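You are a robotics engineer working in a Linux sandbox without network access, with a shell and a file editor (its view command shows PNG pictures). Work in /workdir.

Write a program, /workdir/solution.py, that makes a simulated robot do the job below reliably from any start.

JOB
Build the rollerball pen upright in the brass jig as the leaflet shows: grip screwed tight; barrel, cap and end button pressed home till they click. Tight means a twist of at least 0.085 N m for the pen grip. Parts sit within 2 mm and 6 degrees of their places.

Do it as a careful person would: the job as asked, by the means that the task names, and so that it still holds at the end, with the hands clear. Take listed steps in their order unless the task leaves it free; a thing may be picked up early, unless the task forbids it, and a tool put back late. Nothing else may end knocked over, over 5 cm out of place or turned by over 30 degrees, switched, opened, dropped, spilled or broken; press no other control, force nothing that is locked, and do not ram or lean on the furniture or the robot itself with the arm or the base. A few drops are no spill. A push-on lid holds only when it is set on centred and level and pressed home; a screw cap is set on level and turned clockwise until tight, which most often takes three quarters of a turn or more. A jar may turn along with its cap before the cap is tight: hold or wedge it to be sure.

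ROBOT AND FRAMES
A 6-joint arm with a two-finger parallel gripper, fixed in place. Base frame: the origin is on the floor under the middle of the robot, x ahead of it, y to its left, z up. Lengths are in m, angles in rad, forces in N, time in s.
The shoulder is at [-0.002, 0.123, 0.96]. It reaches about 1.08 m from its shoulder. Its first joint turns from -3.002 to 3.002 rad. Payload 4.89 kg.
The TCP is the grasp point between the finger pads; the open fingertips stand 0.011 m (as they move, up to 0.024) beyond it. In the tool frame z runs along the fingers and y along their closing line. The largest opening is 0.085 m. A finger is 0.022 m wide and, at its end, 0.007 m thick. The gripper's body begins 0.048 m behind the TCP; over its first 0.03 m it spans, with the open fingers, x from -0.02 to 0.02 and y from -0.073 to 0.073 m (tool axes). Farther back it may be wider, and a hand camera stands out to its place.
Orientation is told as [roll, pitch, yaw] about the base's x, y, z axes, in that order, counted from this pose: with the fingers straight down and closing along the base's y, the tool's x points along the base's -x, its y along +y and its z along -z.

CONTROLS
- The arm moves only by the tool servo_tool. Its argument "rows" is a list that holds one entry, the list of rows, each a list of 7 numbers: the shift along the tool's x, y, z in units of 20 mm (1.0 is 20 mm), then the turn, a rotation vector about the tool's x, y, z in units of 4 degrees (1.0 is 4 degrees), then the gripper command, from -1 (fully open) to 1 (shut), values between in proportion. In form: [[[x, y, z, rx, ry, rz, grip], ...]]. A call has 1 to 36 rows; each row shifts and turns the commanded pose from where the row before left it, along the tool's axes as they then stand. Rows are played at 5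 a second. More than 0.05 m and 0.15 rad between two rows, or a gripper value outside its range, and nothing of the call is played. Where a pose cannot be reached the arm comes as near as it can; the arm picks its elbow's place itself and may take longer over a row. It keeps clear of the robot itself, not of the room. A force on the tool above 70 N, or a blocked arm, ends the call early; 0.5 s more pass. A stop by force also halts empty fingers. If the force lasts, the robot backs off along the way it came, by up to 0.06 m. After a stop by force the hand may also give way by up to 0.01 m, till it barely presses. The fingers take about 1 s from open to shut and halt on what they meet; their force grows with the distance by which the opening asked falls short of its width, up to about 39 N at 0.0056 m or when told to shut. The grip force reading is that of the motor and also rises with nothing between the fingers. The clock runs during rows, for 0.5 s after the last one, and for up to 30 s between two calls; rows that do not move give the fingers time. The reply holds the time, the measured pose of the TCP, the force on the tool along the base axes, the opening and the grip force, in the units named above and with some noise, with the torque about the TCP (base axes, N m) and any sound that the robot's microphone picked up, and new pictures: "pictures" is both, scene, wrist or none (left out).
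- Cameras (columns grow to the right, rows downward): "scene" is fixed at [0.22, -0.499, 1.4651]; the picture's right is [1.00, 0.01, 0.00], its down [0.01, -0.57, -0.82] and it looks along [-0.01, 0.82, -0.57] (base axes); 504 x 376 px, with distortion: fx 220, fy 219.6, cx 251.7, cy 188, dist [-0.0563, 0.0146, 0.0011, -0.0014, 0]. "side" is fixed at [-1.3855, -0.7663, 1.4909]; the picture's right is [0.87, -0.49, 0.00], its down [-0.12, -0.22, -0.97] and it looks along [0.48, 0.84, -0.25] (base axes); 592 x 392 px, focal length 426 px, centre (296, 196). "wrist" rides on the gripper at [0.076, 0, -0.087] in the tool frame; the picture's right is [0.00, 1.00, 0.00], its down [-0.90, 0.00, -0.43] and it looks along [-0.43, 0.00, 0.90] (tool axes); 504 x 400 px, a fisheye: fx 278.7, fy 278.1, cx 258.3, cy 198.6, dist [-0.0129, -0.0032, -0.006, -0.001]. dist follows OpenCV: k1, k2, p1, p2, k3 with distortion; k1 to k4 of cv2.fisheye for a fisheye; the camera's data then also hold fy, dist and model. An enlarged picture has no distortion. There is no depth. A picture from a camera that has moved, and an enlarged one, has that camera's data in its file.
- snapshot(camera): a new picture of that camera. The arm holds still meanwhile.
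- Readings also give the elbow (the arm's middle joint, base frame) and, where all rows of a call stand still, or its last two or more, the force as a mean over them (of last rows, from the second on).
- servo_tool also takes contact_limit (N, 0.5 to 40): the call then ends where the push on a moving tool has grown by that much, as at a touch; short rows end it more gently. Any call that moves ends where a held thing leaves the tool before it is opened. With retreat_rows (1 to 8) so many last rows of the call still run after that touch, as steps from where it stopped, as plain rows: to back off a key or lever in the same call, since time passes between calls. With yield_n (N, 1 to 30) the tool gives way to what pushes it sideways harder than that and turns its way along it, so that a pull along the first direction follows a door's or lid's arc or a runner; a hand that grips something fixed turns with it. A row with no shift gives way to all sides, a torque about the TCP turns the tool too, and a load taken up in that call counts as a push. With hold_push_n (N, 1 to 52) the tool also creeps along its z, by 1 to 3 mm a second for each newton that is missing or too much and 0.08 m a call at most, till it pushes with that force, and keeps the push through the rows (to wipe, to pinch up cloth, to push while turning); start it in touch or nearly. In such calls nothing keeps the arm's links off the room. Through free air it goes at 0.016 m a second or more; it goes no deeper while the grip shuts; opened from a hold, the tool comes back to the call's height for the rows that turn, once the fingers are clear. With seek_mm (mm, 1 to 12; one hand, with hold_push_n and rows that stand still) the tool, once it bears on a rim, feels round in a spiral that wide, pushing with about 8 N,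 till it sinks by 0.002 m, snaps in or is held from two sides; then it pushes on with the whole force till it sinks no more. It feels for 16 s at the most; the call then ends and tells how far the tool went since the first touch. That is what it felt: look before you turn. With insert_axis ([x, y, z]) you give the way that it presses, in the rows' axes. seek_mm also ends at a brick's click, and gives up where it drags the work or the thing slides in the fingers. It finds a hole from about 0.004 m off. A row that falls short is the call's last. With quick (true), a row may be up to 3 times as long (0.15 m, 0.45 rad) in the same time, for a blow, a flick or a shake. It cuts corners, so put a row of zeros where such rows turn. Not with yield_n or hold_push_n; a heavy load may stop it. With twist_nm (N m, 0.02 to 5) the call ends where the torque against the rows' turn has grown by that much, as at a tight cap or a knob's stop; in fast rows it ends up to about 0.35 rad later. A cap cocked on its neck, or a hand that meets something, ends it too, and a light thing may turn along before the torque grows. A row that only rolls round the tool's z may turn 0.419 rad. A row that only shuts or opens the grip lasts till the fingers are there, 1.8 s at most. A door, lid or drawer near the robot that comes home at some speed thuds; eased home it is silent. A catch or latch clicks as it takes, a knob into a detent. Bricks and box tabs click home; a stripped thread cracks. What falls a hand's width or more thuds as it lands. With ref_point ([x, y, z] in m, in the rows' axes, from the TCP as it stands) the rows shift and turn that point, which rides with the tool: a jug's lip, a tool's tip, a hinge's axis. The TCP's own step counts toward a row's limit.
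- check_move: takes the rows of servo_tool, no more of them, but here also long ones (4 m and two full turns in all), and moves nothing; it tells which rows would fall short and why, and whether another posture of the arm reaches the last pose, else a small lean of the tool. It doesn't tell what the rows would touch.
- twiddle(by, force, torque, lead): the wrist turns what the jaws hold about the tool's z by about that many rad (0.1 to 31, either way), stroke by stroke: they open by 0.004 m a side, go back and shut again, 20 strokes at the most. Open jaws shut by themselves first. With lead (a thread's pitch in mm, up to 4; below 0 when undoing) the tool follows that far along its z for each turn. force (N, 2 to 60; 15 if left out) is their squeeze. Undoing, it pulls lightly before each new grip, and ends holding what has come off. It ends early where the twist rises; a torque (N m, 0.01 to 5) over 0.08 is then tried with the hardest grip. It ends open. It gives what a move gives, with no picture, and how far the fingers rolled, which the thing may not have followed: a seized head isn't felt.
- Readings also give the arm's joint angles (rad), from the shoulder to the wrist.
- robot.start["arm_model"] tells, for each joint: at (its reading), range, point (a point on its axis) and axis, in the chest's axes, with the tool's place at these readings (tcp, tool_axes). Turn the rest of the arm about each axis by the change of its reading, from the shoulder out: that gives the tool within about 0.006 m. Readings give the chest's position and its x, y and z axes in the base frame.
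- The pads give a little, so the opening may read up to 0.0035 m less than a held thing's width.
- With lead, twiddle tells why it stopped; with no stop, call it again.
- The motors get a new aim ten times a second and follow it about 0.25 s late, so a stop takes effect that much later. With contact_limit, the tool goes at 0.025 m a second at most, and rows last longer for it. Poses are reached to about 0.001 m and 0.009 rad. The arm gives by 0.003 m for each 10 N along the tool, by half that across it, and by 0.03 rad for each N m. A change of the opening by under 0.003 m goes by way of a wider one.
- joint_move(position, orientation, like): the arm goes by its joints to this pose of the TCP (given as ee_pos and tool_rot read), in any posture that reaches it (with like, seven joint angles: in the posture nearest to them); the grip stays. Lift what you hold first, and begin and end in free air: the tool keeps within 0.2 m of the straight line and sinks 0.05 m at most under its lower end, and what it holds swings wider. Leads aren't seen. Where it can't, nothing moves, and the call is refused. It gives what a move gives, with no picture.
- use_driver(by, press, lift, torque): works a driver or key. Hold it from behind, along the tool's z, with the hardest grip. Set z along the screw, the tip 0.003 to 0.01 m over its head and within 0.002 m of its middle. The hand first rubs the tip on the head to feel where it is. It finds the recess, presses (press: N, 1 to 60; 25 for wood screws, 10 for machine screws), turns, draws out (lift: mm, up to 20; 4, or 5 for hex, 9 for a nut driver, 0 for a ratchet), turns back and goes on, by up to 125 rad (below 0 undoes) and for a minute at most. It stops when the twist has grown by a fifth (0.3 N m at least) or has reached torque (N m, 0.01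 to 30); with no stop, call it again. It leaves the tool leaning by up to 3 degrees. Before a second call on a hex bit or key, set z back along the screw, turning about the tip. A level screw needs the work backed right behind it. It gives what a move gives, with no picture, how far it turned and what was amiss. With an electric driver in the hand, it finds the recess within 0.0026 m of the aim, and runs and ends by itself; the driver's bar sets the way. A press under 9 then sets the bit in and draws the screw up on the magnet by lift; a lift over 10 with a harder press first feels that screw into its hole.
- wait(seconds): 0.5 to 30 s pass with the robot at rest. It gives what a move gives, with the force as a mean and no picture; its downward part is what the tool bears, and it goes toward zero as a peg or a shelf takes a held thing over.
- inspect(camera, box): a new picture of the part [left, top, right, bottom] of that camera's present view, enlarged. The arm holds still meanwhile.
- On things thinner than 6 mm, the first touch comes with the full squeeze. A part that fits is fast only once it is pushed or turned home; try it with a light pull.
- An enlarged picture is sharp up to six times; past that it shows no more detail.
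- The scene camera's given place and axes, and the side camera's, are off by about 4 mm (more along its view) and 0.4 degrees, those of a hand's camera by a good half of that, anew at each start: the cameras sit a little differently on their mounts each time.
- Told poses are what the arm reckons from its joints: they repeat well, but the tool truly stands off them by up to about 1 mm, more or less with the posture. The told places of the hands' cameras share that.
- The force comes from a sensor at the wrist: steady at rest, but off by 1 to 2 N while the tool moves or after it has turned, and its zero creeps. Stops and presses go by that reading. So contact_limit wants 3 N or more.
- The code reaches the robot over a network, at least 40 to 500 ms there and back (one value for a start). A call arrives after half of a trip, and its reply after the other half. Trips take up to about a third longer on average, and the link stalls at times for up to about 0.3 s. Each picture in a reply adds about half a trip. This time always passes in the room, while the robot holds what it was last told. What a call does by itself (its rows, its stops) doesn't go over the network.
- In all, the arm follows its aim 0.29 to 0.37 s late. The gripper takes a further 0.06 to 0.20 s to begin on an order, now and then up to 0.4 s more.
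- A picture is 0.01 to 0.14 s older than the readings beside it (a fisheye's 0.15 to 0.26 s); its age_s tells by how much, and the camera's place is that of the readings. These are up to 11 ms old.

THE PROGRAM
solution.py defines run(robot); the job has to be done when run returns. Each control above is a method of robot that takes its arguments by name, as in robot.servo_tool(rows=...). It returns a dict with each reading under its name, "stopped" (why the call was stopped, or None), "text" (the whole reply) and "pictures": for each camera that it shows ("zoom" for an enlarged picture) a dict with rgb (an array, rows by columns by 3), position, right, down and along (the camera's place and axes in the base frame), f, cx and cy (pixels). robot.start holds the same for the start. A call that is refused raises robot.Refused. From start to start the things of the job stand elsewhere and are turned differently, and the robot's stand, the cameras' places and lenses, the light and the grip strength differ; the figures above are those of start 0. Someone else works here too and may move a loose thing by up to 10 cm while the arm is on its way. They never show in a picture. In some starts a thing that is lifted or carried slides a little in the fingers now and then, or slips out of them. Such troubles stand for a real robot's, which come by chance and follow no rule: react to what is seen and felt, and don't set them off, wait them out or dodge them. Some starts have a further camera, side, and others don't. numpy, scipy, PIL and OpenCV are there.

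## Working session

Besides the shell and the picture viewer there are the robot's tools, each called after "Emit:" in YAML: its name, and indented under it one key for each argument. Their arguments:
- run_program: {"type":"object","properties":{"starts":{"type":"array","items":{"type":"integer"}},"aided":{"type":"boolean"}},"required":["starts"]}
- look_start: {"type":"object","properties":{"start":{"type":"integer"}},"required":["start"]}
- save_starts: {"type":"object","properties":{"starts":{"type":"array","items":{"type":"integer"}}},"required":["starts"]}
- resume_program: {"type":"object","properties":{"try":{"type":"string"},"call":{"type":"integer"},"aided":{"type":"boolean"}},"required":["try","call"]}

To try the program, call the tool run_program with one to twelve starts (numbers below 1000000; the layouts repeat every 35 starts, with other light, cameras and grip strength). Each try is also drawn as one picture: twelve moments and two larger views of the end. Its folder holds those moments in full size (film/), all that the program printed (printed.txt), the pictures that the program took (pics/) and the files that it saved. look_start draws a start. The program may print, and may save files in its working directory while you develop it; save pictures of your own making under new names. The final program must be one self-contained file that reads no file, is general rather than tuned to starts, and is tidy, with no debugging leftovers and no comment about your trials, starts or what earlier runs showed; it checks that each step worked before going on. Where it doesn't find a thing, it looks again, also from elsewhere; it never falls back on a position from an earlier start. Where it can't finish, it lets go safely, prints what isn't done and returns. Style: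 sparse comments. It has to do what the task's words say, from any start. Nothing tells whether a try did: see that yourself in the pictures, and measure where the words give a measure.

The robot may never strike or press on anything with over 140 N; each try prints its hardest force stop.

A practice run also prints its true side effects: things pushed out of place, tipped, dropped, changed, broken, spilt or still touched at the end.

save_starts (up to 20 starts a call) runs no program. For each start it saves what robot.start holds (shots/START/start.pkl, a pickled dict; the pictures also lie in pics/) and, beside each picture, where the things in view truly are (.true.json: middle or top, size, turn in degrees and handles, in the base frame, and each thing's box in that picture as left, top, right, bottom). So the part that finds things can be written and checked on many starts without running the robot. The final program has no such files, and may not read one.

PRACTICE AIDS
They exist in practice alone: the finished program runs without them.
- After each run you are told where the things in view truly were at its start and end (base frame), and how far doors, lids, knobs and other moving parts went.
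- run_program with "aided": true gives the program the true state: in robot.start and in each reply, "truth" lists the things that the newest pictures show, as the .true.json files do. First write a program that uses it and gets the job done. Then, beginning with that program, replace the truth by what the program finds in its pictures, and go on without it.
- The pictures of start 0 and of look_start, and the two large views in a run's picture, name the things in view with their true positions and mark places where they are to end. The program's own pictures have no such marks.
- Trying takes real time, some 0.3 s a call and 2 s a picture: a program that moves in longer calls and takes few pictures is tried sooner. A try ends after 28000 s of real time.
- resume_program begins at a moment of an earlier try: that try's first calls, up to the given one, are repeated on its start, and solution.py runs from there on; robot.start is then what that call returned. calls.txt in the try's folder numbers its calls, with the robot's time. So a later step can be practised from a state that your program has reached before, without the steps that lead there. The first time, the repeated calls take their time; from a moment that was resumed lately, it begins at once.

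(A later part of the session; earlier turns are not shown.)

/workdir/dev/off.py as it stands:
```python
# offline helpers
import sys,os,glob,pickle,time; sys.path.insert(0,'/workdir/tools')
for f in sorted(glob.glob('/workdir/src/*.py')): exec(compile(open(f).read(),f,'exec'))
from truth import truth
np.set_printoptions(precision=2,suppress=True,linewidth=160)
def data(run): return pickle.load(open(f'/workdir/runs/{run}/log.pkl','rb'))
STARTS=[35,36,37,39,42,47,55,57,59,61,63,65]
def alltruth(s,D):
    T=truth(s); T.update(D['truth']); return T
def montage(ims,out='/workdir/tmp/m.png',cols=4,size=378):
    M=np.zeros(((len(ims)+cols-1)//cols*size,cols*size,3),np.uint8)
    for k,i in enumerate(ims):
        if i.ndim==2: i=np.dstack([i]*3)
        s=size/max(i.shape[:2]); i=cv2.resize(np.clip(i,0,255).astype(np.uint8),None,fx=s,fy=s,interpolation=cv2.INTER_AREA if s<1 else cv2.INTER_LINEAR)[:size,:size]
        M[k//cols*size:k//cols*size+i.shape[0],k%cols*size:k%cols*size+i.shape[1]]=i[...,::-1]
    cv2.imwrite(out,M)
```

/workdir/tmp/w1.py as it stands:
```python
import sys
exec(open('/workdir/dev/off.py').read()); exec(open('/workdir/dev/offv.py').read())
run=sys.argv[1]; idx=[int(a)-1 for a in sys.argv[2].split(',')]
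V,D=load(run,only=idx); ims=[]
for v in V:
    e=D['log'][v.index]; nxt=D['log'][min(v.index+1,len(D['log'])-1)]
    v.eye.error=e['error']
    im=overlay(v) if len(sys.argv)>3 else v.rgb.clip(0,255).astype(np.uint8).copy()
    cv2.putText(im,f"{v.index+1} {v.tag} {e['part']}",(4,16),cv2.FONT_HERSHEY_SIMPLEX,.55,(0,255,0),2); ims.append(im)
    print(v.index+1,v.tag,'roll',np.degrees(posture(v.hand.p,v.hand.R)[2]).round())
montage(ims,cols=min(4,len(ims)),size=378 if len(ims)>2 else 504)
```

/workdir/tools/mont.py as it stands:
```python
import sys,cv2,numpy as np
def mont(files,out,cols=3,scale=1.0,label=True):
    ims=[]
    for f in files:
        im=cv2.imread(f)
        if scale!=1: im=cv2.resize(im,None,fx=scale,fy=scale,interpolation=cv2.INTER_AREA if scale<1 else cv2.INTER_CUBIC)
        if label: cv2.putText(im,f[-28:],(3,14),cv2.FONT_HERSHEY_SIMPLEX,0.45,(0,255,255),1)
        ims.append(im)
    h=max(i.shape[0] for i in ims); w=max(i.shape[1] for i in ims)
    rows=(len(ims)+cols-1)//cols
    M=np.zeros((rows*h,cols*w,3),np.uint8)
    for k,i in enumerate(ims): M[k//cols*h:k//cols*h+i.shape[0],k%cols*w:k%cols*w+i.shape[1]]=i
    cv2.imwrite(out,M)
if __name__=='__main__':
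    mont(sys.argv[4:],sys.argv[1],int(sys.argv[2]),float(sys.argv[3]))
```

Emit:
run_program:
  starts: [0,1,2,7,12,20,22,24,30,32]
  aided: true

```text
start 0: the program did not end by itself; ended at 116 s after 51 calls; force stops 0; side effects: none; picture: runs/027_start0/film.png
truly, at the start (base frame, m): ink refill middle [0.136, 0.838, 0.967], turned -68.0 degrees; pocket clip middle [0.272, 0.606, 0.926], turned 84.0 degrees; pen barrel middle [0.092, 0.949, 0.955], turned -68.0 degrees; pen grip middle [0.256, 0.827, 0.927], turned -74.0 degrees; pen cap middle [0.126, 0.695, 0.928], turned 4.0 degrees; end button middle [0.335, 0.588, 0.907], turned 104.0 degrees
truly, at the end (base frame, m): ink refill middle [0.136, 0.838, 0.967], turned -68.0 degrees; trim ring middle [0.114, 0.893, 0.94], turned -68.0 degrees; pocket clip middle [0.272, 0.606, 0.926], turned 84.0 degrees; pen barrel middle [0.092, 0.949, 0.955], turned -68.0 degrees; pen grip middle [0.256, 0.827, 0.927], turned -74.0 degrees; pen cap middle [0.126, 0.695, 0.928], turned 4.0 degrees; end button middle [0.335, 0.588, 0.907], turned 104.0 degrees; pen parts block middle [0.114, 0.893, 0.922], turned -68.0 degrees; top drawer middle [0.225, 0.8, 0.779], slid to 0.0 (shut 0.0, open 0.475); peg board middle [0.244, 0.608, 0.934], turned -89.0 degrees; leaflet middle [0.444, 0.836, 1.033], turned -88.0 degrees
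truly, parts that move: top drawer slides from 0 (shut) to 475 (open) mm: 0 at the start, 0 to 0 on the way, 0 at the end

start 1: the program ran to its end; ended at 860 s after 341 calls; force stops 0; side effects: none; picture: runs/027_start1/film.png
truly, at the start (base frame, m): ink refill middle [0.748, 0.448, 0.967], turned -171.0 degrees; pocket clip middle [0.486, 0.101, 0.911], turned -133.0 degrees; pen barrel middle [0.867, 0.466, 0.955], turned -171.0 degrees; pen grip middle [0.7, 0.188, 0.915], turned 5.0 degrees; pen cap middle [0.454, 0.187, 0.928], turned 141.0 degrees
truly, at the end (base frame, m): pocket clip middle [0.731, 0.25, 1.035], turned -133.0 degrees; pen barrel middle [0.732, 0.251, 0.961], turned 161.0 degrees; pen cap middle [0.732, 0.251, 1.033], turned 125.0 degrees; end button middle [0.731, 0.252, 1.061], turned -110.0 degrees; leaflet middle [0.871, 0.074, 1.033], turned -129.0 degrees; peg board middle [0.571, 0.142, 0.934], turned -132.0 degrees; pen parts block middle [0.808, 0.457, 0.922], turned -171.0 degrees; top drawer middle [0.725, 0.265, 0.779], slid to 0.0 (shut 0.0, open 0.475)
truly, parts that move: top drawer slides from 0 (shut) to 475 (open) mm: 0 at the start, 0 to 0 on the way, 0 at the end; second drawer slides from 0 (shut) to 475 (open) mm: 0 at the start, 0 to 0 on the way, 0 at the end; third drawer slides from 0 (shut) to 475 (open) mm: 0 at the start, 0 to 0 on the way, 0 at the end

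start 2: the simulator could not run this start; take another

start 7: the program ran to its end; ended at 1047 s after 416 calls; force stops 0; side effects: none; picture: runs/027_start7/film.png
truly, at the start (base frame, m): ink refill middle [0.586, -0.048, 0.967], turned -113.0 degrees; pen barrel middle [0.633, 0.063, 0.955], turned -113.0 degrees; pen grip middle [0.822, -0.072, 0.915], turned -13.0 degrees; pen cap middle [0.638, -0.179, 0.928], turned -56.0 degrees; end button middle [0.711, -0.144, 0.919], turned -155.0 degrees; pen parts block middle [0.61, 0.008, 0.922], turned -113.0 degrees
truly, at the end (base frame, m): ink refill middle [0.741, -0.155, 0.977], turned -131.0 degrees; pocket clip middle [0.741, -0.156, 1.035], turned -94.0 degrees; pen barrel middle [0.74, -0.155, 0.961], turned -92.0 degrees; pen cap middle [0.741, -0.155, 1.033], turned -49.0 degrees; end button middle [0.741, -0.155, 1.061], turned -155.0 degrees; peg board middle [0.69, -0.334, 0.934], turned -88.0 degrees; leaflet middle [0.952, -0.1, 1.033], turned -91.0 degrees; pen parts block middle [0.61, 0.008, 0.922], turned -113.0 degrees; top drawer middle [0.725, -0.15, 0.779], slid to 0.0 (shut 0.0, open 0.475)
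truly, parts that move: top drawer slides from 0 (shut) to 475 (open) mm: 0 at the start, 0 to 0 on the way, 0 at the end; second drawer slides from 0 (shut) to 475 (open) mm: 0 at the start, 0 to 0 on the way, 0 at the end; third drawer slides from 0 (shut) to 475 (open) mm: 0 at the start, 0 to 0 on the way, 0 at the end
end button: the end button cannot be reached

start 12: the program did not end by itself; ended at 141 s after 58 calls; force stops 0; side effects: none; picture: runs/027_start12/film.png
truly, at the start (base frame, m): ink refill middle [0.658, 0.422, 0.967], turned -157.0 degrees; pen barrel middle [0.768, 0.469, 0.955], turned -157.0 degrees; pen grip middle [0.588, 0.453, 0.915], turned 166.0 degrees; pen cap middle [0.516, 0.226, 0.946], turned 12.0 degrees; end button middle [0.456, 0.122, 0.907], turned -145.0 degrees; peg board middle [0.546, 0.194, 0.934], turned -123.0 degrees
truly, at the end (base frame, m): ink refill middle [0.658, 0.422, 0.967], turned -157.0 degrees; trim ring middle [0.713, 0.446, 0.94], turned -157.0 degrees; pocket clip middle [0.553, 0.184, 0.925], turned -60.0 degrees; pen barrel middle [0.768, 0.469, 0.955], turned -157.0 degrees; pen grip middle [0.588, 0.453, 0.915], turned 166.0 degrees; pen cap middle [0.516, 0.226, 0.946], turned 12.0 degrees; end button middle [0.456, 0.122, 0.907], turned -145.0 degrees; pen parts block middle [0.713, 0.446, 0.922], turned -157.0 degrees; peg board middle [0.546, 0.194, 0.934], turned -123.0 degrees; top drawer middle [0.654, 0.336, 0.779], slid to 0.0 (shut 0.0, open 0.475); leaflet middle [0.823, 0.165, 1.033], turned -137.0 degrees; second drawer middle [0.654, 0.336, 0.635], slid to 0.0 (shut 0.0, open 0.475)
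truly, parts that move: top drawer slides from 0 (shut) to 475 (open) mm: 0 at the start, 0 to 0 on the way, 0 at the end; second drawer slides from 0 (shut) to 475 (open) mm: 0 at the start, 0 to 0 on the way, 0 at the end

start 20: the simulator could not run this start; take another

start 22: the program ran to its end; ended at 903 s after 391 calls; force stops 0; side effects: none; picture: runs/027_start22/film.png
truly, at the start (base frame, m): ink refill middle [0.677, 0.508, 0.967], turned -139.0 degrees; trim ring middle [0.722, 0.547, 0.94], turned -139.0 degrees; pocket clip middle [0.72, 0.215, 0.907], turned -21.0 degrees; pen barrel middle [0.767, 0.586, 0.955], turned -139.0 degrees; pen grip middle [0.673, 0.354, 0.915], turned 141.0 degrees; pen cap middle [0.872, 0.376, 0.928], turned 149.0 degrees; end button middle [0.737, 0.419, 0.907], turned 36.0 degrees; peg board middle [0.634, 0.251, 0.934], turned -135.0 degrees; leaflet middle [0.888, 0.171, 1.033], turned -129.0 degrees
truly, at the end (base frame, m): ink refill middle [0.767, 0.358, 0.978], turned -149.0 degrees; pocket clip middle [0.765, 0.356, 1.035], turned -136.0 degrees; pen barrel middle [0.767, 0.357, 0.961], turned -139.0 degrees; pen cap middle [0.766, 0.357, 1.033], turned 123.0 degrees; end button middle [0.766, 0.357, 1.061], turned 74.0 degrees; leaflet middle [0.888, 0.171, 1.033], turned -129.0 degrees; peg board middle [0.634, 0.251, 0.934], turned -135.0 degrees; pen parts block middle [0.722, 0.547, 0.922], turned -139.0 degrees; top drawer middle [0.76, 0.371, 0.779], slid to 0.0 (shut 0.0, open 0.475)
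truly, parts that move: top drawer slides from 0 (shut) to 475 (open) mm: 0 at the start, 0 to 0 on the way, 0 at the end; second drawer slides from 0 (shut) to 475 (open) mm: 0 at the start, 0 to 0 on the way, 0 at the end; third drawer slides from 0 (shut) to 475 (open) mm: 0 at the start, 0 to 0 on the way, 0 at the end
clip: a move ended early (stopped in row 9: the held thing left the tool; the commanded pose is now the measured one)

start 24: the program ran to its end; ended at 718 s after 310 calls; force stops 0; side effects: none; picture: runs/027_start24/film.png
truly, at the start (base frame, m): ink refill middle [0.73, 0.402, 0.967], turned -138.0 degrees; pocket clip middle [0.585, 0.253, 0.925], turned 15.0 degrees; pen barrel middle [0.819, 0.482, 0.955], turned -138.0 degrees; pen grip middle [0.628, 0.193, 0.933], turned -77.0 degrees; pen cap middle [0.522, 0.288, 0.909], turned -156.0 degrees; end button middle [0.579, 0.279, 0.925], turned -103.0 degrees; peg board middle [0.596, 0.226, 0.934], turned -154.0 degrees
truly, at the end (base frame, m): ink refill middle [0.692, 0.259, 0.92], turned 128.0 degrees; trim ring middle [0.775, 0.442, 0.94], turned -138.0 degrees; pocket clip middle [0.585, 0.253, 0.925], turned 15.0 degrees; pen barrel middle [0.767, 0.287, 0.961], turned -135.0 degrees; pen grip middle [0.628, 0.193, 0.933], turned -77.0 degrees; pen cap middle [0.522, 0.288, 0.909], turned -156.0 degrees; end button middle [0.579, 0.279, 0.925], turned -103.0 degrees; peg board middle [0.596, 0.226, 0.934], turned -154.0 degrees; leaflet middle [0.923, 0.208, 1.033], turned -132.0 degrees; pen parts block middle [0.775, 0.442, 0.922], turned -138.0 degrees; top drawer middle [0.76, 0.301, 0.779], slid to 0.0 (shut 0.0, open 0.475)
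truly, parts that move: top drawer slides from 0 (shut) to 475 (open) mm: 0 at the start, 0 to 0 on the way, 0 at the end; second drawer slides from 0 (shut) to 475 (open) mm: 0 at the start, 0 to 0 on the way, 0 at the end
refill: the refill cannot be reached
refill: the refill cannot be reached
refill: the refill cannot be reached
refill: the refill cannot be reached
refill: the refill cannot be reached
refill: the refill cannot be reached
refill: the refill cannot be reached
refill: the refill cannot be reached
refill: the refill cannot be reached
refill: the refill cannot be reached
Stopped: the refill could not be mounted. Not done: refill, trim ring, grip, cap, clip, end button

start 30: the program ran to its end; ended at 886 s after 364 calls; force stops 0; side effects: none; picture: runs/027_start30/film.png
truly, at the start (base frame, m): ink refill middle [0.711, 0.398, 0.967], turned -169.0 degrees; trim ring middle [0.77, 0.409, 0.94], turned -169.0 degrees; pocket clip middle [0.553, 0.202, 0.925], turned 20.0 degrees; pen barrel middle [0.829, 0.42, 0.955], turned -169.0 degrees; pen grip middle [0.672, 0.208, 0.907], turned 110.0 degrees; pen cap middle [0.488, 0.141, 0.946], turned 25.0 degrees; end button middle [0.586, 0.164, 0.925], turned 103.0 degrees; peg board middle [0.573, 0.164, 0.934], turned -165.0 degrees
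truly, at the end (base frame, m): ink refill middle [0.732, 0.252, 0.977], turned 163.0 degrees; pocket clip middle [0.731, 0.25, 1.035], turned -135.0 degrees; pen barrel middle [0.732, 0.251, 0.961], turned 162.0 degrees; pen cap middle [0.732, 0.251, 1.033], turned 37.0 degrees; end button middle [0.732, 0.251, 1.061], turned 112.0 degrees; pen parts block middle [0.77, 0.409, 0.922], turned -169.0 degrees; leaflet middle [0.923, 0.142, 1.033], turned -135.0 degrees; peg board middle [0.573, 0.164, 0.934], turned -165.0 degrees; top drawer middle [0.725, 0.265, 0.779], slid to 0.0 (shut 0.0, open 0.475)
truly, parts that move: top drawer slides from 0 (shut) to 475 (open) mm: 0 at the start, 0 to 0 on the way, 0 at the end; second drawer slides from 0 (shut) to 475 (open) mm: 0 at the start, 0 to 0 on the way, 0 at the end; third drawer slides from 0 (shut) to 475 (open) mm: 0 at the start, 0 to 0 on the way, 0 at the end

start 32: the program ran to its end; ended at 1036 s after 416 calls; force stops 0; side effects: none; picture: runs/027_start32/film.png
truly, at the start (base frame, m): ink refill middle [0.684, 0.401, 0.967], turned -110.0 degrees; trim ring middle [0.705, 0.457, 0.94], turned -110.0 degrees; pocket clip middle [0.604, 0.146, 0.926], turned -102.0 degrees; pen barrel middle [0.726, 0.513, 0.955], turned -110.0 degrees; pen grip middle [0.745, 0.297, 0.915], turned 129.0 degrees; pen cap middle [0.621, 0.308, 0.909], turned -140.0 degrees; end button middle [0.611, 0.352, 0.907], turned -82.0 degrees; peg board middle [0.531, 0.133, 0.934], turned -152.0 degrees; leaflet middle [0.809, 0.063, 1.033], turned -136.0 degrees
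truly, at the end (base frame, m): ink refill middle [0.819, 0.387, 0.903], turned -180.0 degrees; trim ring middle [0.705, 0.457, 0.94], turned -110.0 degrees; pocket clip middle [0.604, 0.146, 0.926], turned -102.0 degrees; pen barrel middle [0.661, 0.251, 0.961], turned -135.0 degrees; pen grip middle [0.745, 0.297, 0.915], turned 129.0 degrees; pen cap middle [0.621, 0.308, 0.909], turned -140.0 degrees; end button middle [0.611, 0.352, 0.907], turned -82.0 degrees; pen parts block middle [0.705, 0.457, 0.922], turned -110.0 degrees; stamp case lid middle [0.947, 0.672, 0.922], turned -45.0 degrees; top drawer middle [0.654, 0.265, 0.779], slid to 0.0 (shut 0.0, open 0.475); leaflet middle [0.809, 0.063, 1.033], turned -136.0 degrees; peg board middle [0.531, 0.133, 0.934], turned -152.0 degrees; star stamp middle [1.11, 0.693, 0.913], turned -135.0 degrees; second drawer middle [0.654, 0.265, 0.635], slid to 0.0 (shut 0.0, open 0.475); house stamp middle [0.99, 0.814, 0.913], turned -139.0 degrees
truly, parts that move: top drawer slides from 0 (shut) to 475 (open) mm: 0 at the start, 0 to 0 on the way, 0 at the end; second drawer slides from 0 (shut) to 475 (open) mm: 0 at the start, 0 to 0 on the way, 0 at the end; third drawer slides from 0 (shut) to 475 (open) mm: 0 at the start, 0 to 0 on the way, 0 at the end
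refill: the fingers missed the refill
refill: the fingers missed the refill
refill: the fingers missed the refill
refill: the fingers missed the refill
refill: the fingers missed the refill
Stopped: the refill could not be mounted. Not done: refill, trim ring, grip, cap, clip, end button
```

```bash
cd /workdir; python3 tools/rep.py 027
```

```text
## 027_start0 (L0) ok  blocks {} turns 0
## 027_start1 (L1) ok [341 860s v81] end cpu 104 blocks {'grip': 1, 'clip': 2} turns 1
    236 640s v65 cap: fit measure_grasp q 0.17 moved [ 0.4 -0.9 0. ] turn [ 0.2 0.3 -0. ] err [ 1.3 -0.2 -1.6] tilt 0/0
## 027_start2 (L2) ok  blocks {} turns 0
## 027_start7 (L7) ok [416 1046s v92] end cpu 110 blocks {'grip': 1, 'clip': 6} turns 2
    259 710s v69 clip: put_down
    278 758s v73 clip: fit measure_grasp q 0.13 moved [-0.1 0.1 -0.5] turn [ 0.2 0.2 -23.1] err [ 0.1 -0.8 -0. ] tilt 0/1
    372 960s v83 button: put_down
    379 976s v85 button: plan RAISED Trouble('the end button cannot be reached')
## 027_start12 (L12) ok  blocks {} turns 0
## 027_start20 (L20) ok  blocks {} turns 0
## 027_start22 (L22) ok [391 902s v87] end cpu 108 blocks {'grip': 1, 'clip': 2} turns 1
    233 588s v65 cap: fit measure_grasp q 0.19 moved [-0.5 0.5 -0.3] turn [-0.3 0.2 0. ] err [-0.7 0.6 -1.2] tilt 0/0
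    265 650s v69 clip: * servo_tool stopped in row 9: the held thing left the tool; the commanded pose is now the measured one [-0.3, -2.1, -0.9]
    265 650s v69 clip: put_down RAISED Trouble('a move ended early (stopped in row 9: the held thing left the tool; the commanded pose is now the measured one)')
    288 705s v72 clip: put_down
## 027_start24 (L24) FAIL [310 718s v119] end cpu 112 blocks {'refill': 1} turns 0
    127 316s v47 refill: fit measure_grasp q 0.49 moved [ 5.3 0.8 -3.9] turn [-0. 1.4 -0. ] err [ 4.9 -0.9 -5.5] tilt 1/0
    139 340s v48 refill: * servo_tool heard: thud None [-0.4, -0.3, -0.4]
    145 351s v50 refill: fit see_on_pen q 0.0 moved [-0.2 0.8 0.5] turn [-0.3 -0. -0. ] err [74.7 26.4 57.3] tilt 0/85
    149 363s v52 refill: fit see_on_pen q 0.0 moved [-0.9 -0.2 2. ] turn [-0.1 -0.2 0. ] err [74. 25.4 58.8] tilt 0/85
    156 380s v55 refill: fit approach q 0.0 moved [-0.6 1.5 -0. ] turn [ 0. -0. -3.8] err [48.3 43.9 -5.8] tilt 90/85
    173 420s v63 refill: plan RAISED Trouble('the refill cannot be reached')
    179 432s v65 refill: plan RAISED Trouble('the refill cannot be reached')
    185 443s v67 refill: plan RAISED Trouble('the refill cannot be reached')
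    ... 9 more
## 027_start30 (L30) ok [364 886s v88] end cpu 105 blocks {'grip': 3, 'clip': 1} turns 1
    179 441s v56 grip: put_down
    198 481s v60 grip: fit measure_grasp q 0.23 moved [ 0.8 -3. -3.7] turn [-8. 0.2 -0. ] err [ 0.9 -3.8 -5.2] tilt 8/1
    253 668s v69 cap: fit measure_grasp q 0.15 moved [ 0.4 -0.7 -0. ] turn [0.1 0.2 0. ] err [ 1.3 -0.1 -1.8] tilt 0/0
    273 710s v72 clip: !! MOVED end button [0.586, 0.164, 0.925] [0.562, 0.146, 0.925] 0 0 last seen 272
    324 813s v81 button: fit approach q 0.0 moved [ 0.1 -0.1 0. ] turn [-0. 0. 0.] err [24.8 17.5 -1.4] tilt 1/0
## 027_start32 (L32) FAIL [416 1036s v108] end cpu 114 blocks {'refill': 1} turns 0
    126 346s v47 refill: fit measure_grasp q 0.6 moved [ 3.1 1.3 -3.2] turn [ 0.3 -0.9 0. ] err [ 3. 1.2 -2.8] tilt 1/0
    134 364s v48 refill: * servo_tool heard: thud, thud None [0.0, -0.2, 0.0]
    140 376s v50 refill: fit see_on_pen q 0.0 moved [-0. 0.2 0.1] turn [-0. -0. -0.] err [-55.2 6.6 74. ] tilt 0/90
    144 389s v52 refill: fit see_on_pen q 0.0 moved [-0.4 0.7 1.3] turn [-0.3 -0.1 -0. ] err [-55.6 7.1 75.2] tilt 0/90
    169 453s v61 refill: pick RAISED Trouble('the fingers missed the refill')
    186 499s v64 refill: * servo_tool stopped in row 2: the held thing left the tool; the commanded pose is now the measured one [0.0, 0.2, 1.5]
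    186 499s v64 refill: pick RAISED Trouble('the fingers missed the refill')
    200 538s v67 refill: pick RAISED Trouble('the fingers missed the refill')
    ... 7 more
```

```bash
cd /workdir; for s in 0 2 12 20; do echo == $s; ls -la runs/027_start$s | head -12; tail -3 runs/027_start$s/say.txt; cat runs/027_start$s/printed.txt; tail -2 runs/027_start$s/calls.txt; done; free -m; dmesg 2>/dev/null | tail -5; cat /sys/fs/cgroup/memory.events /sys/fs/cgroup/memory.max /sys/fs/cgroup/memory.peak 2>/dev/null; df -h /workdir; ls -la --time-style=full-iso runs/027_*/say.txt runs/027_*/solution.py
```

```text
== 0
total 1364
drwxr-xr-x  4 agent agent    4096 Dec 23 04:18 .
drwxr-xr-x 69 agent agent    4096 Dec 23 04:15 ..
-rw-r--r--  1 agent agent     986 Jan  1  1970 calls.txt
drwxr-xr-x  2 agent agent    4096 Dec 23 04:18 film
-rw-r--r--  1 agent agent 1276534 Jan  1  1970 film.png
drwxr-xr-x  2 agent agent    4096 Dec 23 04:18 pics
-rw-r--r--  1 agent agent       0 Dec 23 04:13 printed.txt
-rw-r--r--  1 agent agent     173 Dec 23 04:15 say.txt
-rw-r--r--  1 agent agent   93336 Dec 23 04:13 solution.py
[21 37s v11]  calibrate
[45 103s v23]  examine barrel [ 92.7 950.  905.1] -> ['barrel']
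[49 113s v25]  examine refill [137.5 838.7 905.1] -> ['refill']
50 115.7 s servo_tool
51 115.9 s inspect
== 2
total 112
drwxr-xr-x  4 agent agent  4096 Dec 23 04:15 .
drwxr-xr-x 69 agent agent  4096 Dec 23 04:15 ..
drwxr-xr-x  2 agent agent  4096 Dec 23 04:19 .link
drwxr-xr-x  2 agent agent  4096 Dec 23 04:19 pics
-rw-r--r--  1 agent agent     0 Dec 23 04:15 printed.txt
-rw-r--r--  1 agent agent    45 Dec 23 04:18 say.txt
-rw-r--r--  1 agent agent 93336 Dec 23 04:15 solution.py
[9 10s v5]  find_jig
[21 42s v11]  calibrate
== 12
total 1192
drwxr-xr-x  4 agent agent    4096 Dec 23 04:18 .
drwxr-xr-x 69 agent agent    4096 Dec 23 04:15 ..
-rw-r--r--  1 agent agent    1133 Jan  1  1970 calls.txt
drwxr-xr-x  2 agent agent    4096 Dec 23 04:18 film
-rw-r--r--  1 agent agent 1100403 Jan  1  1970 film.png
drwxr-xr-x  2 agent agent    4096 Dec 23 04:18 pics
-rw-r--r--  1 agent agent       0 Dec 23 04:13 printed.txt
-rw-r--r--  1 agent agent     301 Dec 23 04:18 say.txt
-rw-r--r--  1 agent agent   93336 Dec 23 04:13 solution.py
[49 117s v25]  examine refill [656.8 421.3 905.6] -> ['refill']
[53 125s v27]  examine trim ring [711.9 445.1 937.6] -> ['trim ring']
[57 135s v29]  examine cap [514.5 225.5 926.4] -> ['cap']
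57 135.0 s inspect
58 141.3 s servo_tool
== 20
total 112
drwxr-xr-x  4 agent agent  4096 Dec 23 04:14 .
drwxr-xr-x 69 agent agent  4096 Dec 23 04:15 ..
drwxr-xr-x  2 agent agent  4096 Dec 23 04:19 .link
drwxr-xr-x  2 agent agent  4096 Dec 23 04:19 pics
-rw-r--r--  1 agent agent     0 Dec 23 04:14 printed.txt
-rw-r--r--  1 agent agent   300 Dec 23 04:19 say.txt
-rw-r--r--  1 agent agent 93336 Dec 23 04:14 solution.py
[49 105s v25]  examine barrel [840.5 410.2 905. ] -> ['barrel']
[53 116s v27]  examine trim ring [799.7 366.1 937. ] -> ['trim ring']
[57 127s v29]  examine cap [597.4 236.9 907.8] -> ['cap']
               total        used        free      shared  buff/cache   available
Mem:            3984         334        3301          13         575        3650
Swap:              0           0           0
Filesystem      Size  Used Avail Use% Mounted on
/dev/vda        252G  3.5G   78G   5% /
-rw-r--r-- 1 agent agent   173 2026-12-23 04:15:58.826721248 +0000 runs/027_start0/say.txt
-rw-r--r-- 1 agent agent 93336 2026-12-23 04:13:55.927001597 +0000 runs/027_start0/solution.py
-rw-r--r-- 1 agent agent  7866 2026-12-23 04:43:39.766791304 +0000 runs/027_start1/say.txt
-rw-r--r-- 1 agent agent 93336 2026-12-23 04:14:30.031610581 +0000 runs/027_start1/solution.py
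-rw-r--r-- 1 agent agent   301 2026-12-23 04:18:31.350727681 +0000 runs/027_start12/say.txt
-rw-r--r-- 1 agent agent 93336 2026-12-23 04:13:55.779412942 +0000 runs/027_start12/solution.py
-rw-r--r-- 1 agent agent    45 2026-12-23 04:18:16.774727066 +0000 runs/027_start2/say.txt
-rw-r--r-- 1 agent agent 93336 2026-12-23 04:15:02.577996610 +0000 runs/027_start2/solution.py
-rw-r--r-- 1 agent agent   300 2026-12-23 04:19:37.782730483 +0000 runs/027_start20/say.txt
-rw-r--r-- 1 agent agent 93336 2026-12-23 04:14:34.288249216 +0000 runs/027_start20/solution.py
-rw-r--r-- 1 agent agent  9092 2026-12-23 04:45:20.838795567 +0000 runs/027_start22/say.txt
-rw-r--r-- 1 agent agent 93336 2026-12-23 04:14:35.402808253 +0000 runs/027_start22/solution.py
-rw-r--r-- 1 agent agent  7276 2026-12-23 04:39:23.882780511 +0000 runs/027_start24/say.txt
-rw-r--r-- 1 agent agent 93336 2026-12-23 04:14:35.822588113 +0000 runs/027_start24/solution.py
-rw-r--r-- 1 agent agent  8943 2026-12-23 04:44:43.638793998 +0000 runs/027_start30/say.txt
-rw-r--r-- 1 agent agent 93336 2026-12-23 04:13:56.343555605 +0000 runs/027_start30/solution.py
-rw-r--r-- 1 agent agent  8638 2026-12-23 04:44:26.162793260 +0000 runs/027_start32/say.txt
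-rw-r--r-- 1 agent agent 93336 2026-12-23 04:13:56.455419695 +0000 runs/027_start32/solution.py
-rw-r--r-- 1 agent agent  9688 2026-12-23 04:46:32.774798601 +0000 runs/027_start7/say.txt
-rw-r--r-- 1 agent agent 93336 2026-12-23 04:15:00.722253943 +0000 runs/027_start7/solution.pytail: cannot open 'runs/027_start2/calls.txt' for reading: No such file or directory
tail: cannot open 'runs/027_start20/calls.txt' for reading: No such file or directory
```

```bash
cd /workdir; grep -h "measure_grasp" runs/027_*/say.txt | sed 's/  */ /g' | cut -c1-130; sed -n '/== refill/,/== trim/p' runs/027_start24/say.txt | head -16 | cut -c1-150; sed -n '/== clip/,/== end/p' runs/027_start22/say.txt | head -16| cut -c1-150; python3 tmp/w1.py 027_start24 46,47,48; cp tmp/m.png tmp/a.png; python3 tmp/w1.py 027_start30 56,59,60,61;  python3 tools/mont.py tmp/m.png 1 1 tmp/a.png tmp/m.png
```

```text
[97 269s v41] fit measure_grasp q 0.69 moved [-0.7 -0.8 -1.4] turn [ 0.1 -0.2 -0. ] err [ 0.4 -0.7 0.7] tilt 0/0
[128 331s v47] fit measure_grasp q 0.73 moved [ 0.1 -1.2 0. ] turn [0.1 0.1 0. ] err [ 0.7 -0.6 -0.8] tilt 0/0
[156 390s v52] fit measure_grasp q 0.76 moved [ 0.3 -0.8 0.5] turn [ 0.1 -0.6 0. ] err [ 1. -0.5 -0.9] tilt 1/0
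[188 454s v57] fit measure_grasp q 0.45 moved [ 0.5 -0.9 0.9] turn [-0.1 0.3 0. ] err [ 0.1 -0.7 0.2] tilt 0/0
[236 640s v65] fit measure_grasp q 0.17 moved [ 0.4 -0.9 0. ] turn [ 0.2 0.3 -0. ] err [ 1.3 -0.2 -1.6] tilt 0/0
[267 702s v70] fit measure_grasp q 0.62 moved [ 0.9 -0.1 0.8] turn [-0.1 0. 22.7] err [ 0.4 0.2 -1.9] tilt 0/1
[321 824s v78] fit measure_grasp q 0.53 moved [ 0.1 -0.8 0.2] turn [-0.1 0.3 -0. ] err [ 0.9 -1.1 -1.1] tilt 0/1
[97 241s v41] fit measure_grasp q 0.49 moved [-0.1 0.8 0.2] turn [ 0.2 -0.5 -0. ] err [-1. 0.4 -0.2] tilt 1/0
[129 300s v47] fit measure_grasp q 0.62 moved [-0.3 0.8 0. ] turn [-0.1 -0. 0. ] err [-0.9 1.1 -1.5] tilt 0/0
[163 366s v52] fit measure_grasp q 0.74 moved [-0.1 0.8 0.1] turn [ 0.1 -0.4 -0. ] err [-0.5 0.5 -1.3] tilt 0/1
[192 424s v57] fit measure_grasp q 0.49 moved [-0.6 0.5 0.2] turn [-0.2 0.1 0. ] err [-0.6 0.7 -1.2] tilt 0/0
[233 588s v65] fit measure_grasp q 0.19 moved [-0.5 0.5 -0.3] turn [-0.3 0.2 0. ] err [-0.7 0.6 -1.2] tilt 0/0
[308 750s v76] fit measure_grasp q 0.58 moved [-0.7 0.2 -0.4] turn [ 0. 0.7 -25.1] err [-0.7 -0.3 -1.1] tilt 1/2
[368 864s v84] fit measure_grasp q 0.56 moved [-0.1 1.2 0.4] turn [-0.2 0.3 -0. ] err [-1.2 0.1 -1.1] tilt 0/1
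[97 256s v41] fit measure_grasp q 0.62 moved [ 0.7 -0.5 0.5] turn [ 0.8 -0.2 0.1] err [ 0.1 -1.5 -0.9] tilt 1/1
[127 316s v47] fit measure_grasp q 0.49 moved [ 5.3 0.8 -3.9] turn [-0. 1.4 -0. ] err [ 4.9 -0.9 -5.5] tilt 1/0
[97 263s v41] fit measure_grasp q 0.49 moved [0.9 0. 0.6] turn [ 0.6 -0.1 0. ] err [ 1.8 -0.8 -1.1] tilt 1/1
[126 319s v47] fit measure_grasp q 0.74 moved [-0. -0.5 -0.1] turn [ 0.3 0. -0. ] err [ 1.3 -0.4 -1.4] tilt 0/0
[149 369s v52] fit measure_grasp q 0.75 moved [ 0.4 -0.7 0.1] turn [ 0.1 -0.5 -0. ] err [ 0.9 -0.8 -1.2] tilt 0/0
[198 481s v60] fit measure_grasp q 0.23 moved [ 0.8 -3. -3.7] turn [-8. 0.2 -0. ] err [ 0.9 -3.8 -5.2] tilt 8/1
[200 483s v61] fit measure_grasp q 0.28 moved [-0.1 0. 0.1] turn [ 0.6 0.1 -0. ] err [ 1. -3.3 -5.8] tilt 1/6
[253 668s v69] fit measure_grasp q 0.15 moved [ 0.4 -0.7 -0. ] turn [0.1 0.2 0. ] err [ 1.3 -0.1 -1.8] tilt 0/0
[284 731s v74] fit measure_grasp q 0.59 moved [ 0.8 -0.1 0.3] turn [-0.4 -0.4 26.5] err [ 1.1 -1.5 -2. ] tilt 1/1
[340 845s v85] fit measure_grasp q 0.66 moved [ 0.3 -1.1 0.2] turn [-0.1 0.5 0. ] err [ 0.8 -0.5 -1.2] tilt 0/0
[93 275s v41] fit measure_grasp q 0.51 moved [ 0.3 0.5 -0.5] turn [ 0.2 -0.2 0. ] err [ 1.2 -0.1 0.2] tilt 0/1
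[126 346s v47] fit measure_grasp q 0.6 moved [ 3.1 1.3 -3.2] turn [ 0.3 -0.9 0. ] err [ 3. 1.2 -2.8] tilt 1/0
[94 271s v41] fit measure_grasp q 0.85 moved [ 0.2 -0.2 0.3] turn [ 0.1 -0.1 -0.1] err [ 1.3 -0.7 -0.8] tilt 0/0
[122 331s v47] fit measure_grasp q 0.58 moved [ 0. -0.1 -0. ] turn [ 0.1 0. -0. ] err [ 0.8 -1. -1.8] tilt 0/0
[149 392s v52] fit measure_grasp q 0.78 moved [ 0.5 -0.3 0.3] turn [-0.3 -0.4 0. ] err [ 1.5 -1.2 -1.2] tilt 0/1
[179 454s v57] fit measure_grasp q 0.46 moved [-0.3 0.2 0.1] turn [0. 0.1 0. ] err [ 0.7 -0.5 -1.4] tilt 0/0
[223 632s v65] fit measure_grasp q 0.38 moved [ 0.1 -0.6 -0.2] turn [-0.2 -0.2 0. ] err [ 1.1 -1. -1.5] tilt 0/0
[278 758s v73] fit measure_grasp q 0.13 moved [-0.1 0.1 -0.5] turn [ 0.2 0.2 -23.1] err [ 0.1 -0.8 -0. ] tilt 0/1
[396 1008s v89] fit measure_grasp q 0.63 moved [-0.5 -0.4 -0.2] turn [0.2 0.2 0. ] err [-0.1 -0.9 0.2] tilt 0/1
[117 296s v44] == refill
[117 296s v44]  plan direct 0.97 lean 0 -> 0 open 14.4
[120 303s v45]   fit approach q 1.04 moved [ 0.4  0.4 -0. ] turn [ 0.2  0.1 -0. ] err [ 0.1 -2.1 -0.5] tilt 0/0
[123 311s v45]  picked w 6.0 miss [-0.4 -0.2 -0.3]
[127 316s v47]   fit measure_grasp q 0.49 moved [ 5.3  0.8 -3.9] turn [-0.   1.4 -0. ] err [ 4.9 -0.9 -5.5] tilt 1/0
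[128 316s v48]   pen off [-0.9  0.1]
[134 329s v48]    descend 1.6 3.5 free foot [ -1.2   0.5 114.5] F [0.2, 0.3, 0.1]
[137 336s v48]     descend 9.0 3.5 met foot [ -0.8   0.6 105.9] F [0.2, -0.4, 0.0]
[137 336s v48]  feel_in True
[138 337s v48]    descend 92.7 4.5 met foot [ -1.    0.5 105.9] F [0.2, 0.1, 0.2]
[139 340s v48]     * servo_tool heard: thud None [-0.4, -0.3, -0.4]
[145 351s v50]    fit see_on_pen q 0.0 moved [-0.2  0.8  0.5] turn [-0.3 -0.  -0. ] err [74.7 26.4 57.3] tilt 0/85
[149 363s v52]    fit see_on_pen q 0.0 moved [-0.9 -0.2  2. ] turn [-0.1 -0.2  0. ] err [74.  25.4 58.8] tilt 0/85
[149 363s v52]  on pen None yaw 119.9
[153 371s v54]   examine refill [766.9 284.6 899.3] -> ['refill']
[153 371s v54]   search_everywhere
[254 626s v68] == clip
[254 626s v68]  plan DETOUR -0.02 lean 0 -> 0 open 12.6
[257 635s v69]   fit approach q 0.89 moved [-0.1 -0.1  0. ] turn [-0.4 -0.  -0.2] err [-0.4 -0.3 -1. ] tilt 88/87
[263 646s v69]  picked w 4.0 miss [ 0.1  0.4 -0.1]
[265 650s v69]      * servo_tool  stopped in row 9: the held thing left the tool; the commanded pose is now the measured one [-0.3, -2.1, -0.9]
[265 650s v69]  put_down RAISED Trouble('a move ended early (stopped in row 9: the held thing left the tool; the commanded pose is now the measured on
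[267 653s v69]  empty_hand
[273 670s v71]   examine clip [700.7 263.8 899. ] -> ['clip']
[273 670s v71]   search_everywhere
[273 670s v71]  find_again clip err [-2.  -0.5 -1. ] tilt 68/64
[273 670s v71]  plan DETOUR 0.44 lean 0 -> 0 open 26.8
[276 677s v72]   fit approach q 0.2 moved [0.3 0.1 0. ] turn [-0.  -0.   1.2] err [-1.4 -0.3 -1. ] tilt 68/64
[282 688s v72]  picked w 16.4 miss [-0.2 -0.1  0.3]
[285 700s v72]     descend 19.4 3.5 free foot [-135.2 -235.9   13.5] F [-0.3, 0.2, 0.8]
[288 705s v72]  put_down
[290 708s v72]  empty_hand
46 measure_grasp roll -1.0
47 measure_grasp roll -1.0
48 measure_pen roll -1.0
56 approach roll -9.0
59 approach roll 20.0
60 measure_grasp roll -47.0
61 measure_grasp roll -53.0
```

View /workdir/tmp/m.png

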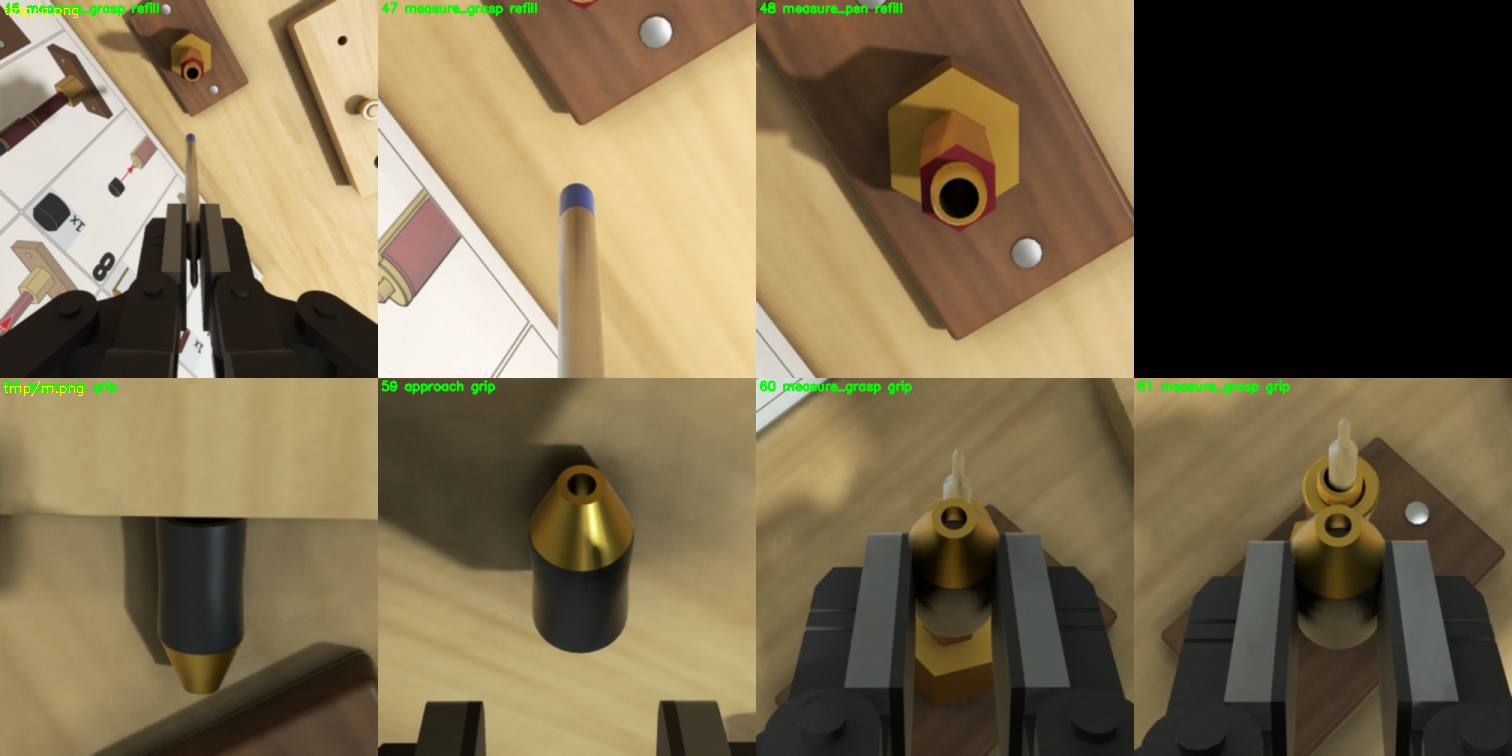

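```bash
cd /workdir; sed -n '/== refill/,$p' runs/027_start32/say.txt | sed -n '14,44p' | sed 's/  */ /g' | cut -c1-150; python3 tmp/w1.py 027_start32 59,60,61,62,63,64 o; cp tmp/m.png tmp/a.png; python3 tmp/w1.py 027_start24 53,55,62,63 o;  python3 tools/mont.py tmp/m.png 1 1 tmp/a.png tmp/m.png; python3 - <<'E'
import cv2
m=cv2.imread('/workdir/tmp/m.png'); cv2.imwrite('/workdir/tmp/m.png',m[:1134])
E
```

```text
[144 389s v52] on pen None yaw 149.8
[148 400s v54] examine refill [661.8 251.4 899.4] -> []
[156 420s v58] examine refill [684. 401.8 905.4] -> []
[160 429s v60] examine refill [677.3 208.4 902.4] -> ['refill']
[160 429s v60] search_everywhere
[160 429s v60] find_again refill err [ 4.1 4.9 -0.3] tilt 90/90
[160 429s v60] plan DETOUR -1.25 lean 0 -> 0 open 13.0
[163 439s v61] fit approach q 0.28 moved [ 1.3 -0.7 -0. ] turn [ 0. -0. 0.1] err [ 5.4 4.3 -0.3] tilt 90/90
[169 453s v61] pick RAISED Trouble('the fingers missed the refill')
[172 460s v61] empty_hand
[177 474s v63] examine refill [678.9 205.8 902.6] -> ['refill']
[177 474s v63] search_everywhere
[177 474s v63] find_again refill err [ 4.1 4.7 -0.3] tilt 90/90
[177 474s v63] plan DETOUR -1.25 lean 0 -> 0 open 13.0
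[180 484s v64] fit approach q 0.53 moved [ 1.3 -0.2 -0. ] turn [ 0.1 -0.1 -0.2] err [ 5.4 4.5 -0.4] tilt 90/90
[186 499s v64] * servo_tool stopped in row 2: the held thing left the tool; the commanded pose is now the measured one [0.0, 0.2, 1.5]
[186 499s v64] pick RAISED Trouble('the fingers missed the refill')
[189 505s v64] empty_hand
[194 518s v66] examine refill [682.3 203.6 902.2] -> ['refill']
[194 518s v66] search_everywhere
[194 518s v66] find_again refill err [ 4.5 4.3 -0.6] tilt 90/90
[194 518s v66] plan DETOUR -1.25 lean 0 -> 0 open 13.0
[197 529s v67] fit approach q 0.56 moved [ 0.9 -0.4 -0. ] turn [ 0.1 -0.1 -0.2] err [ 5.3 3.9 -0.6] tilt 90/90
[200 538s v67] pick RAISED Trouble('the fingers missed the refill')
[203 545s v67] empty_hand
[208 558s v69] examine refill [684.5 200.7 901.9] -> ['refill']
[208 558s v69] search_everywhere
[208 558s v69] find_again refill err [ 4.1 4.4 -0.3] tilt 90/90
[208 558s v69] plan DETOUR -1.25 lean 0 -> 0 open 13.0
[211 569s v70] fit approach q 0.5 moved [ 1.3 -0.4 -0.1] turn [ 0.1 -0.1 -0.3] err [ 5.4 4. -0.3] tilt 89/90
[217 583s v70] pick RAISED Trouble('the fingers missed the refill')
59 examine roll -29.0
60 examine roll 63.0
61 approach roll -34.0
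62 examine roll -11.0
63 examine roll 114.0
64 approach roll -35.0
53 examine roll 13.0
55 approach roll -34.0
62 examine roll 13.0
63 examine roll -93.0
```

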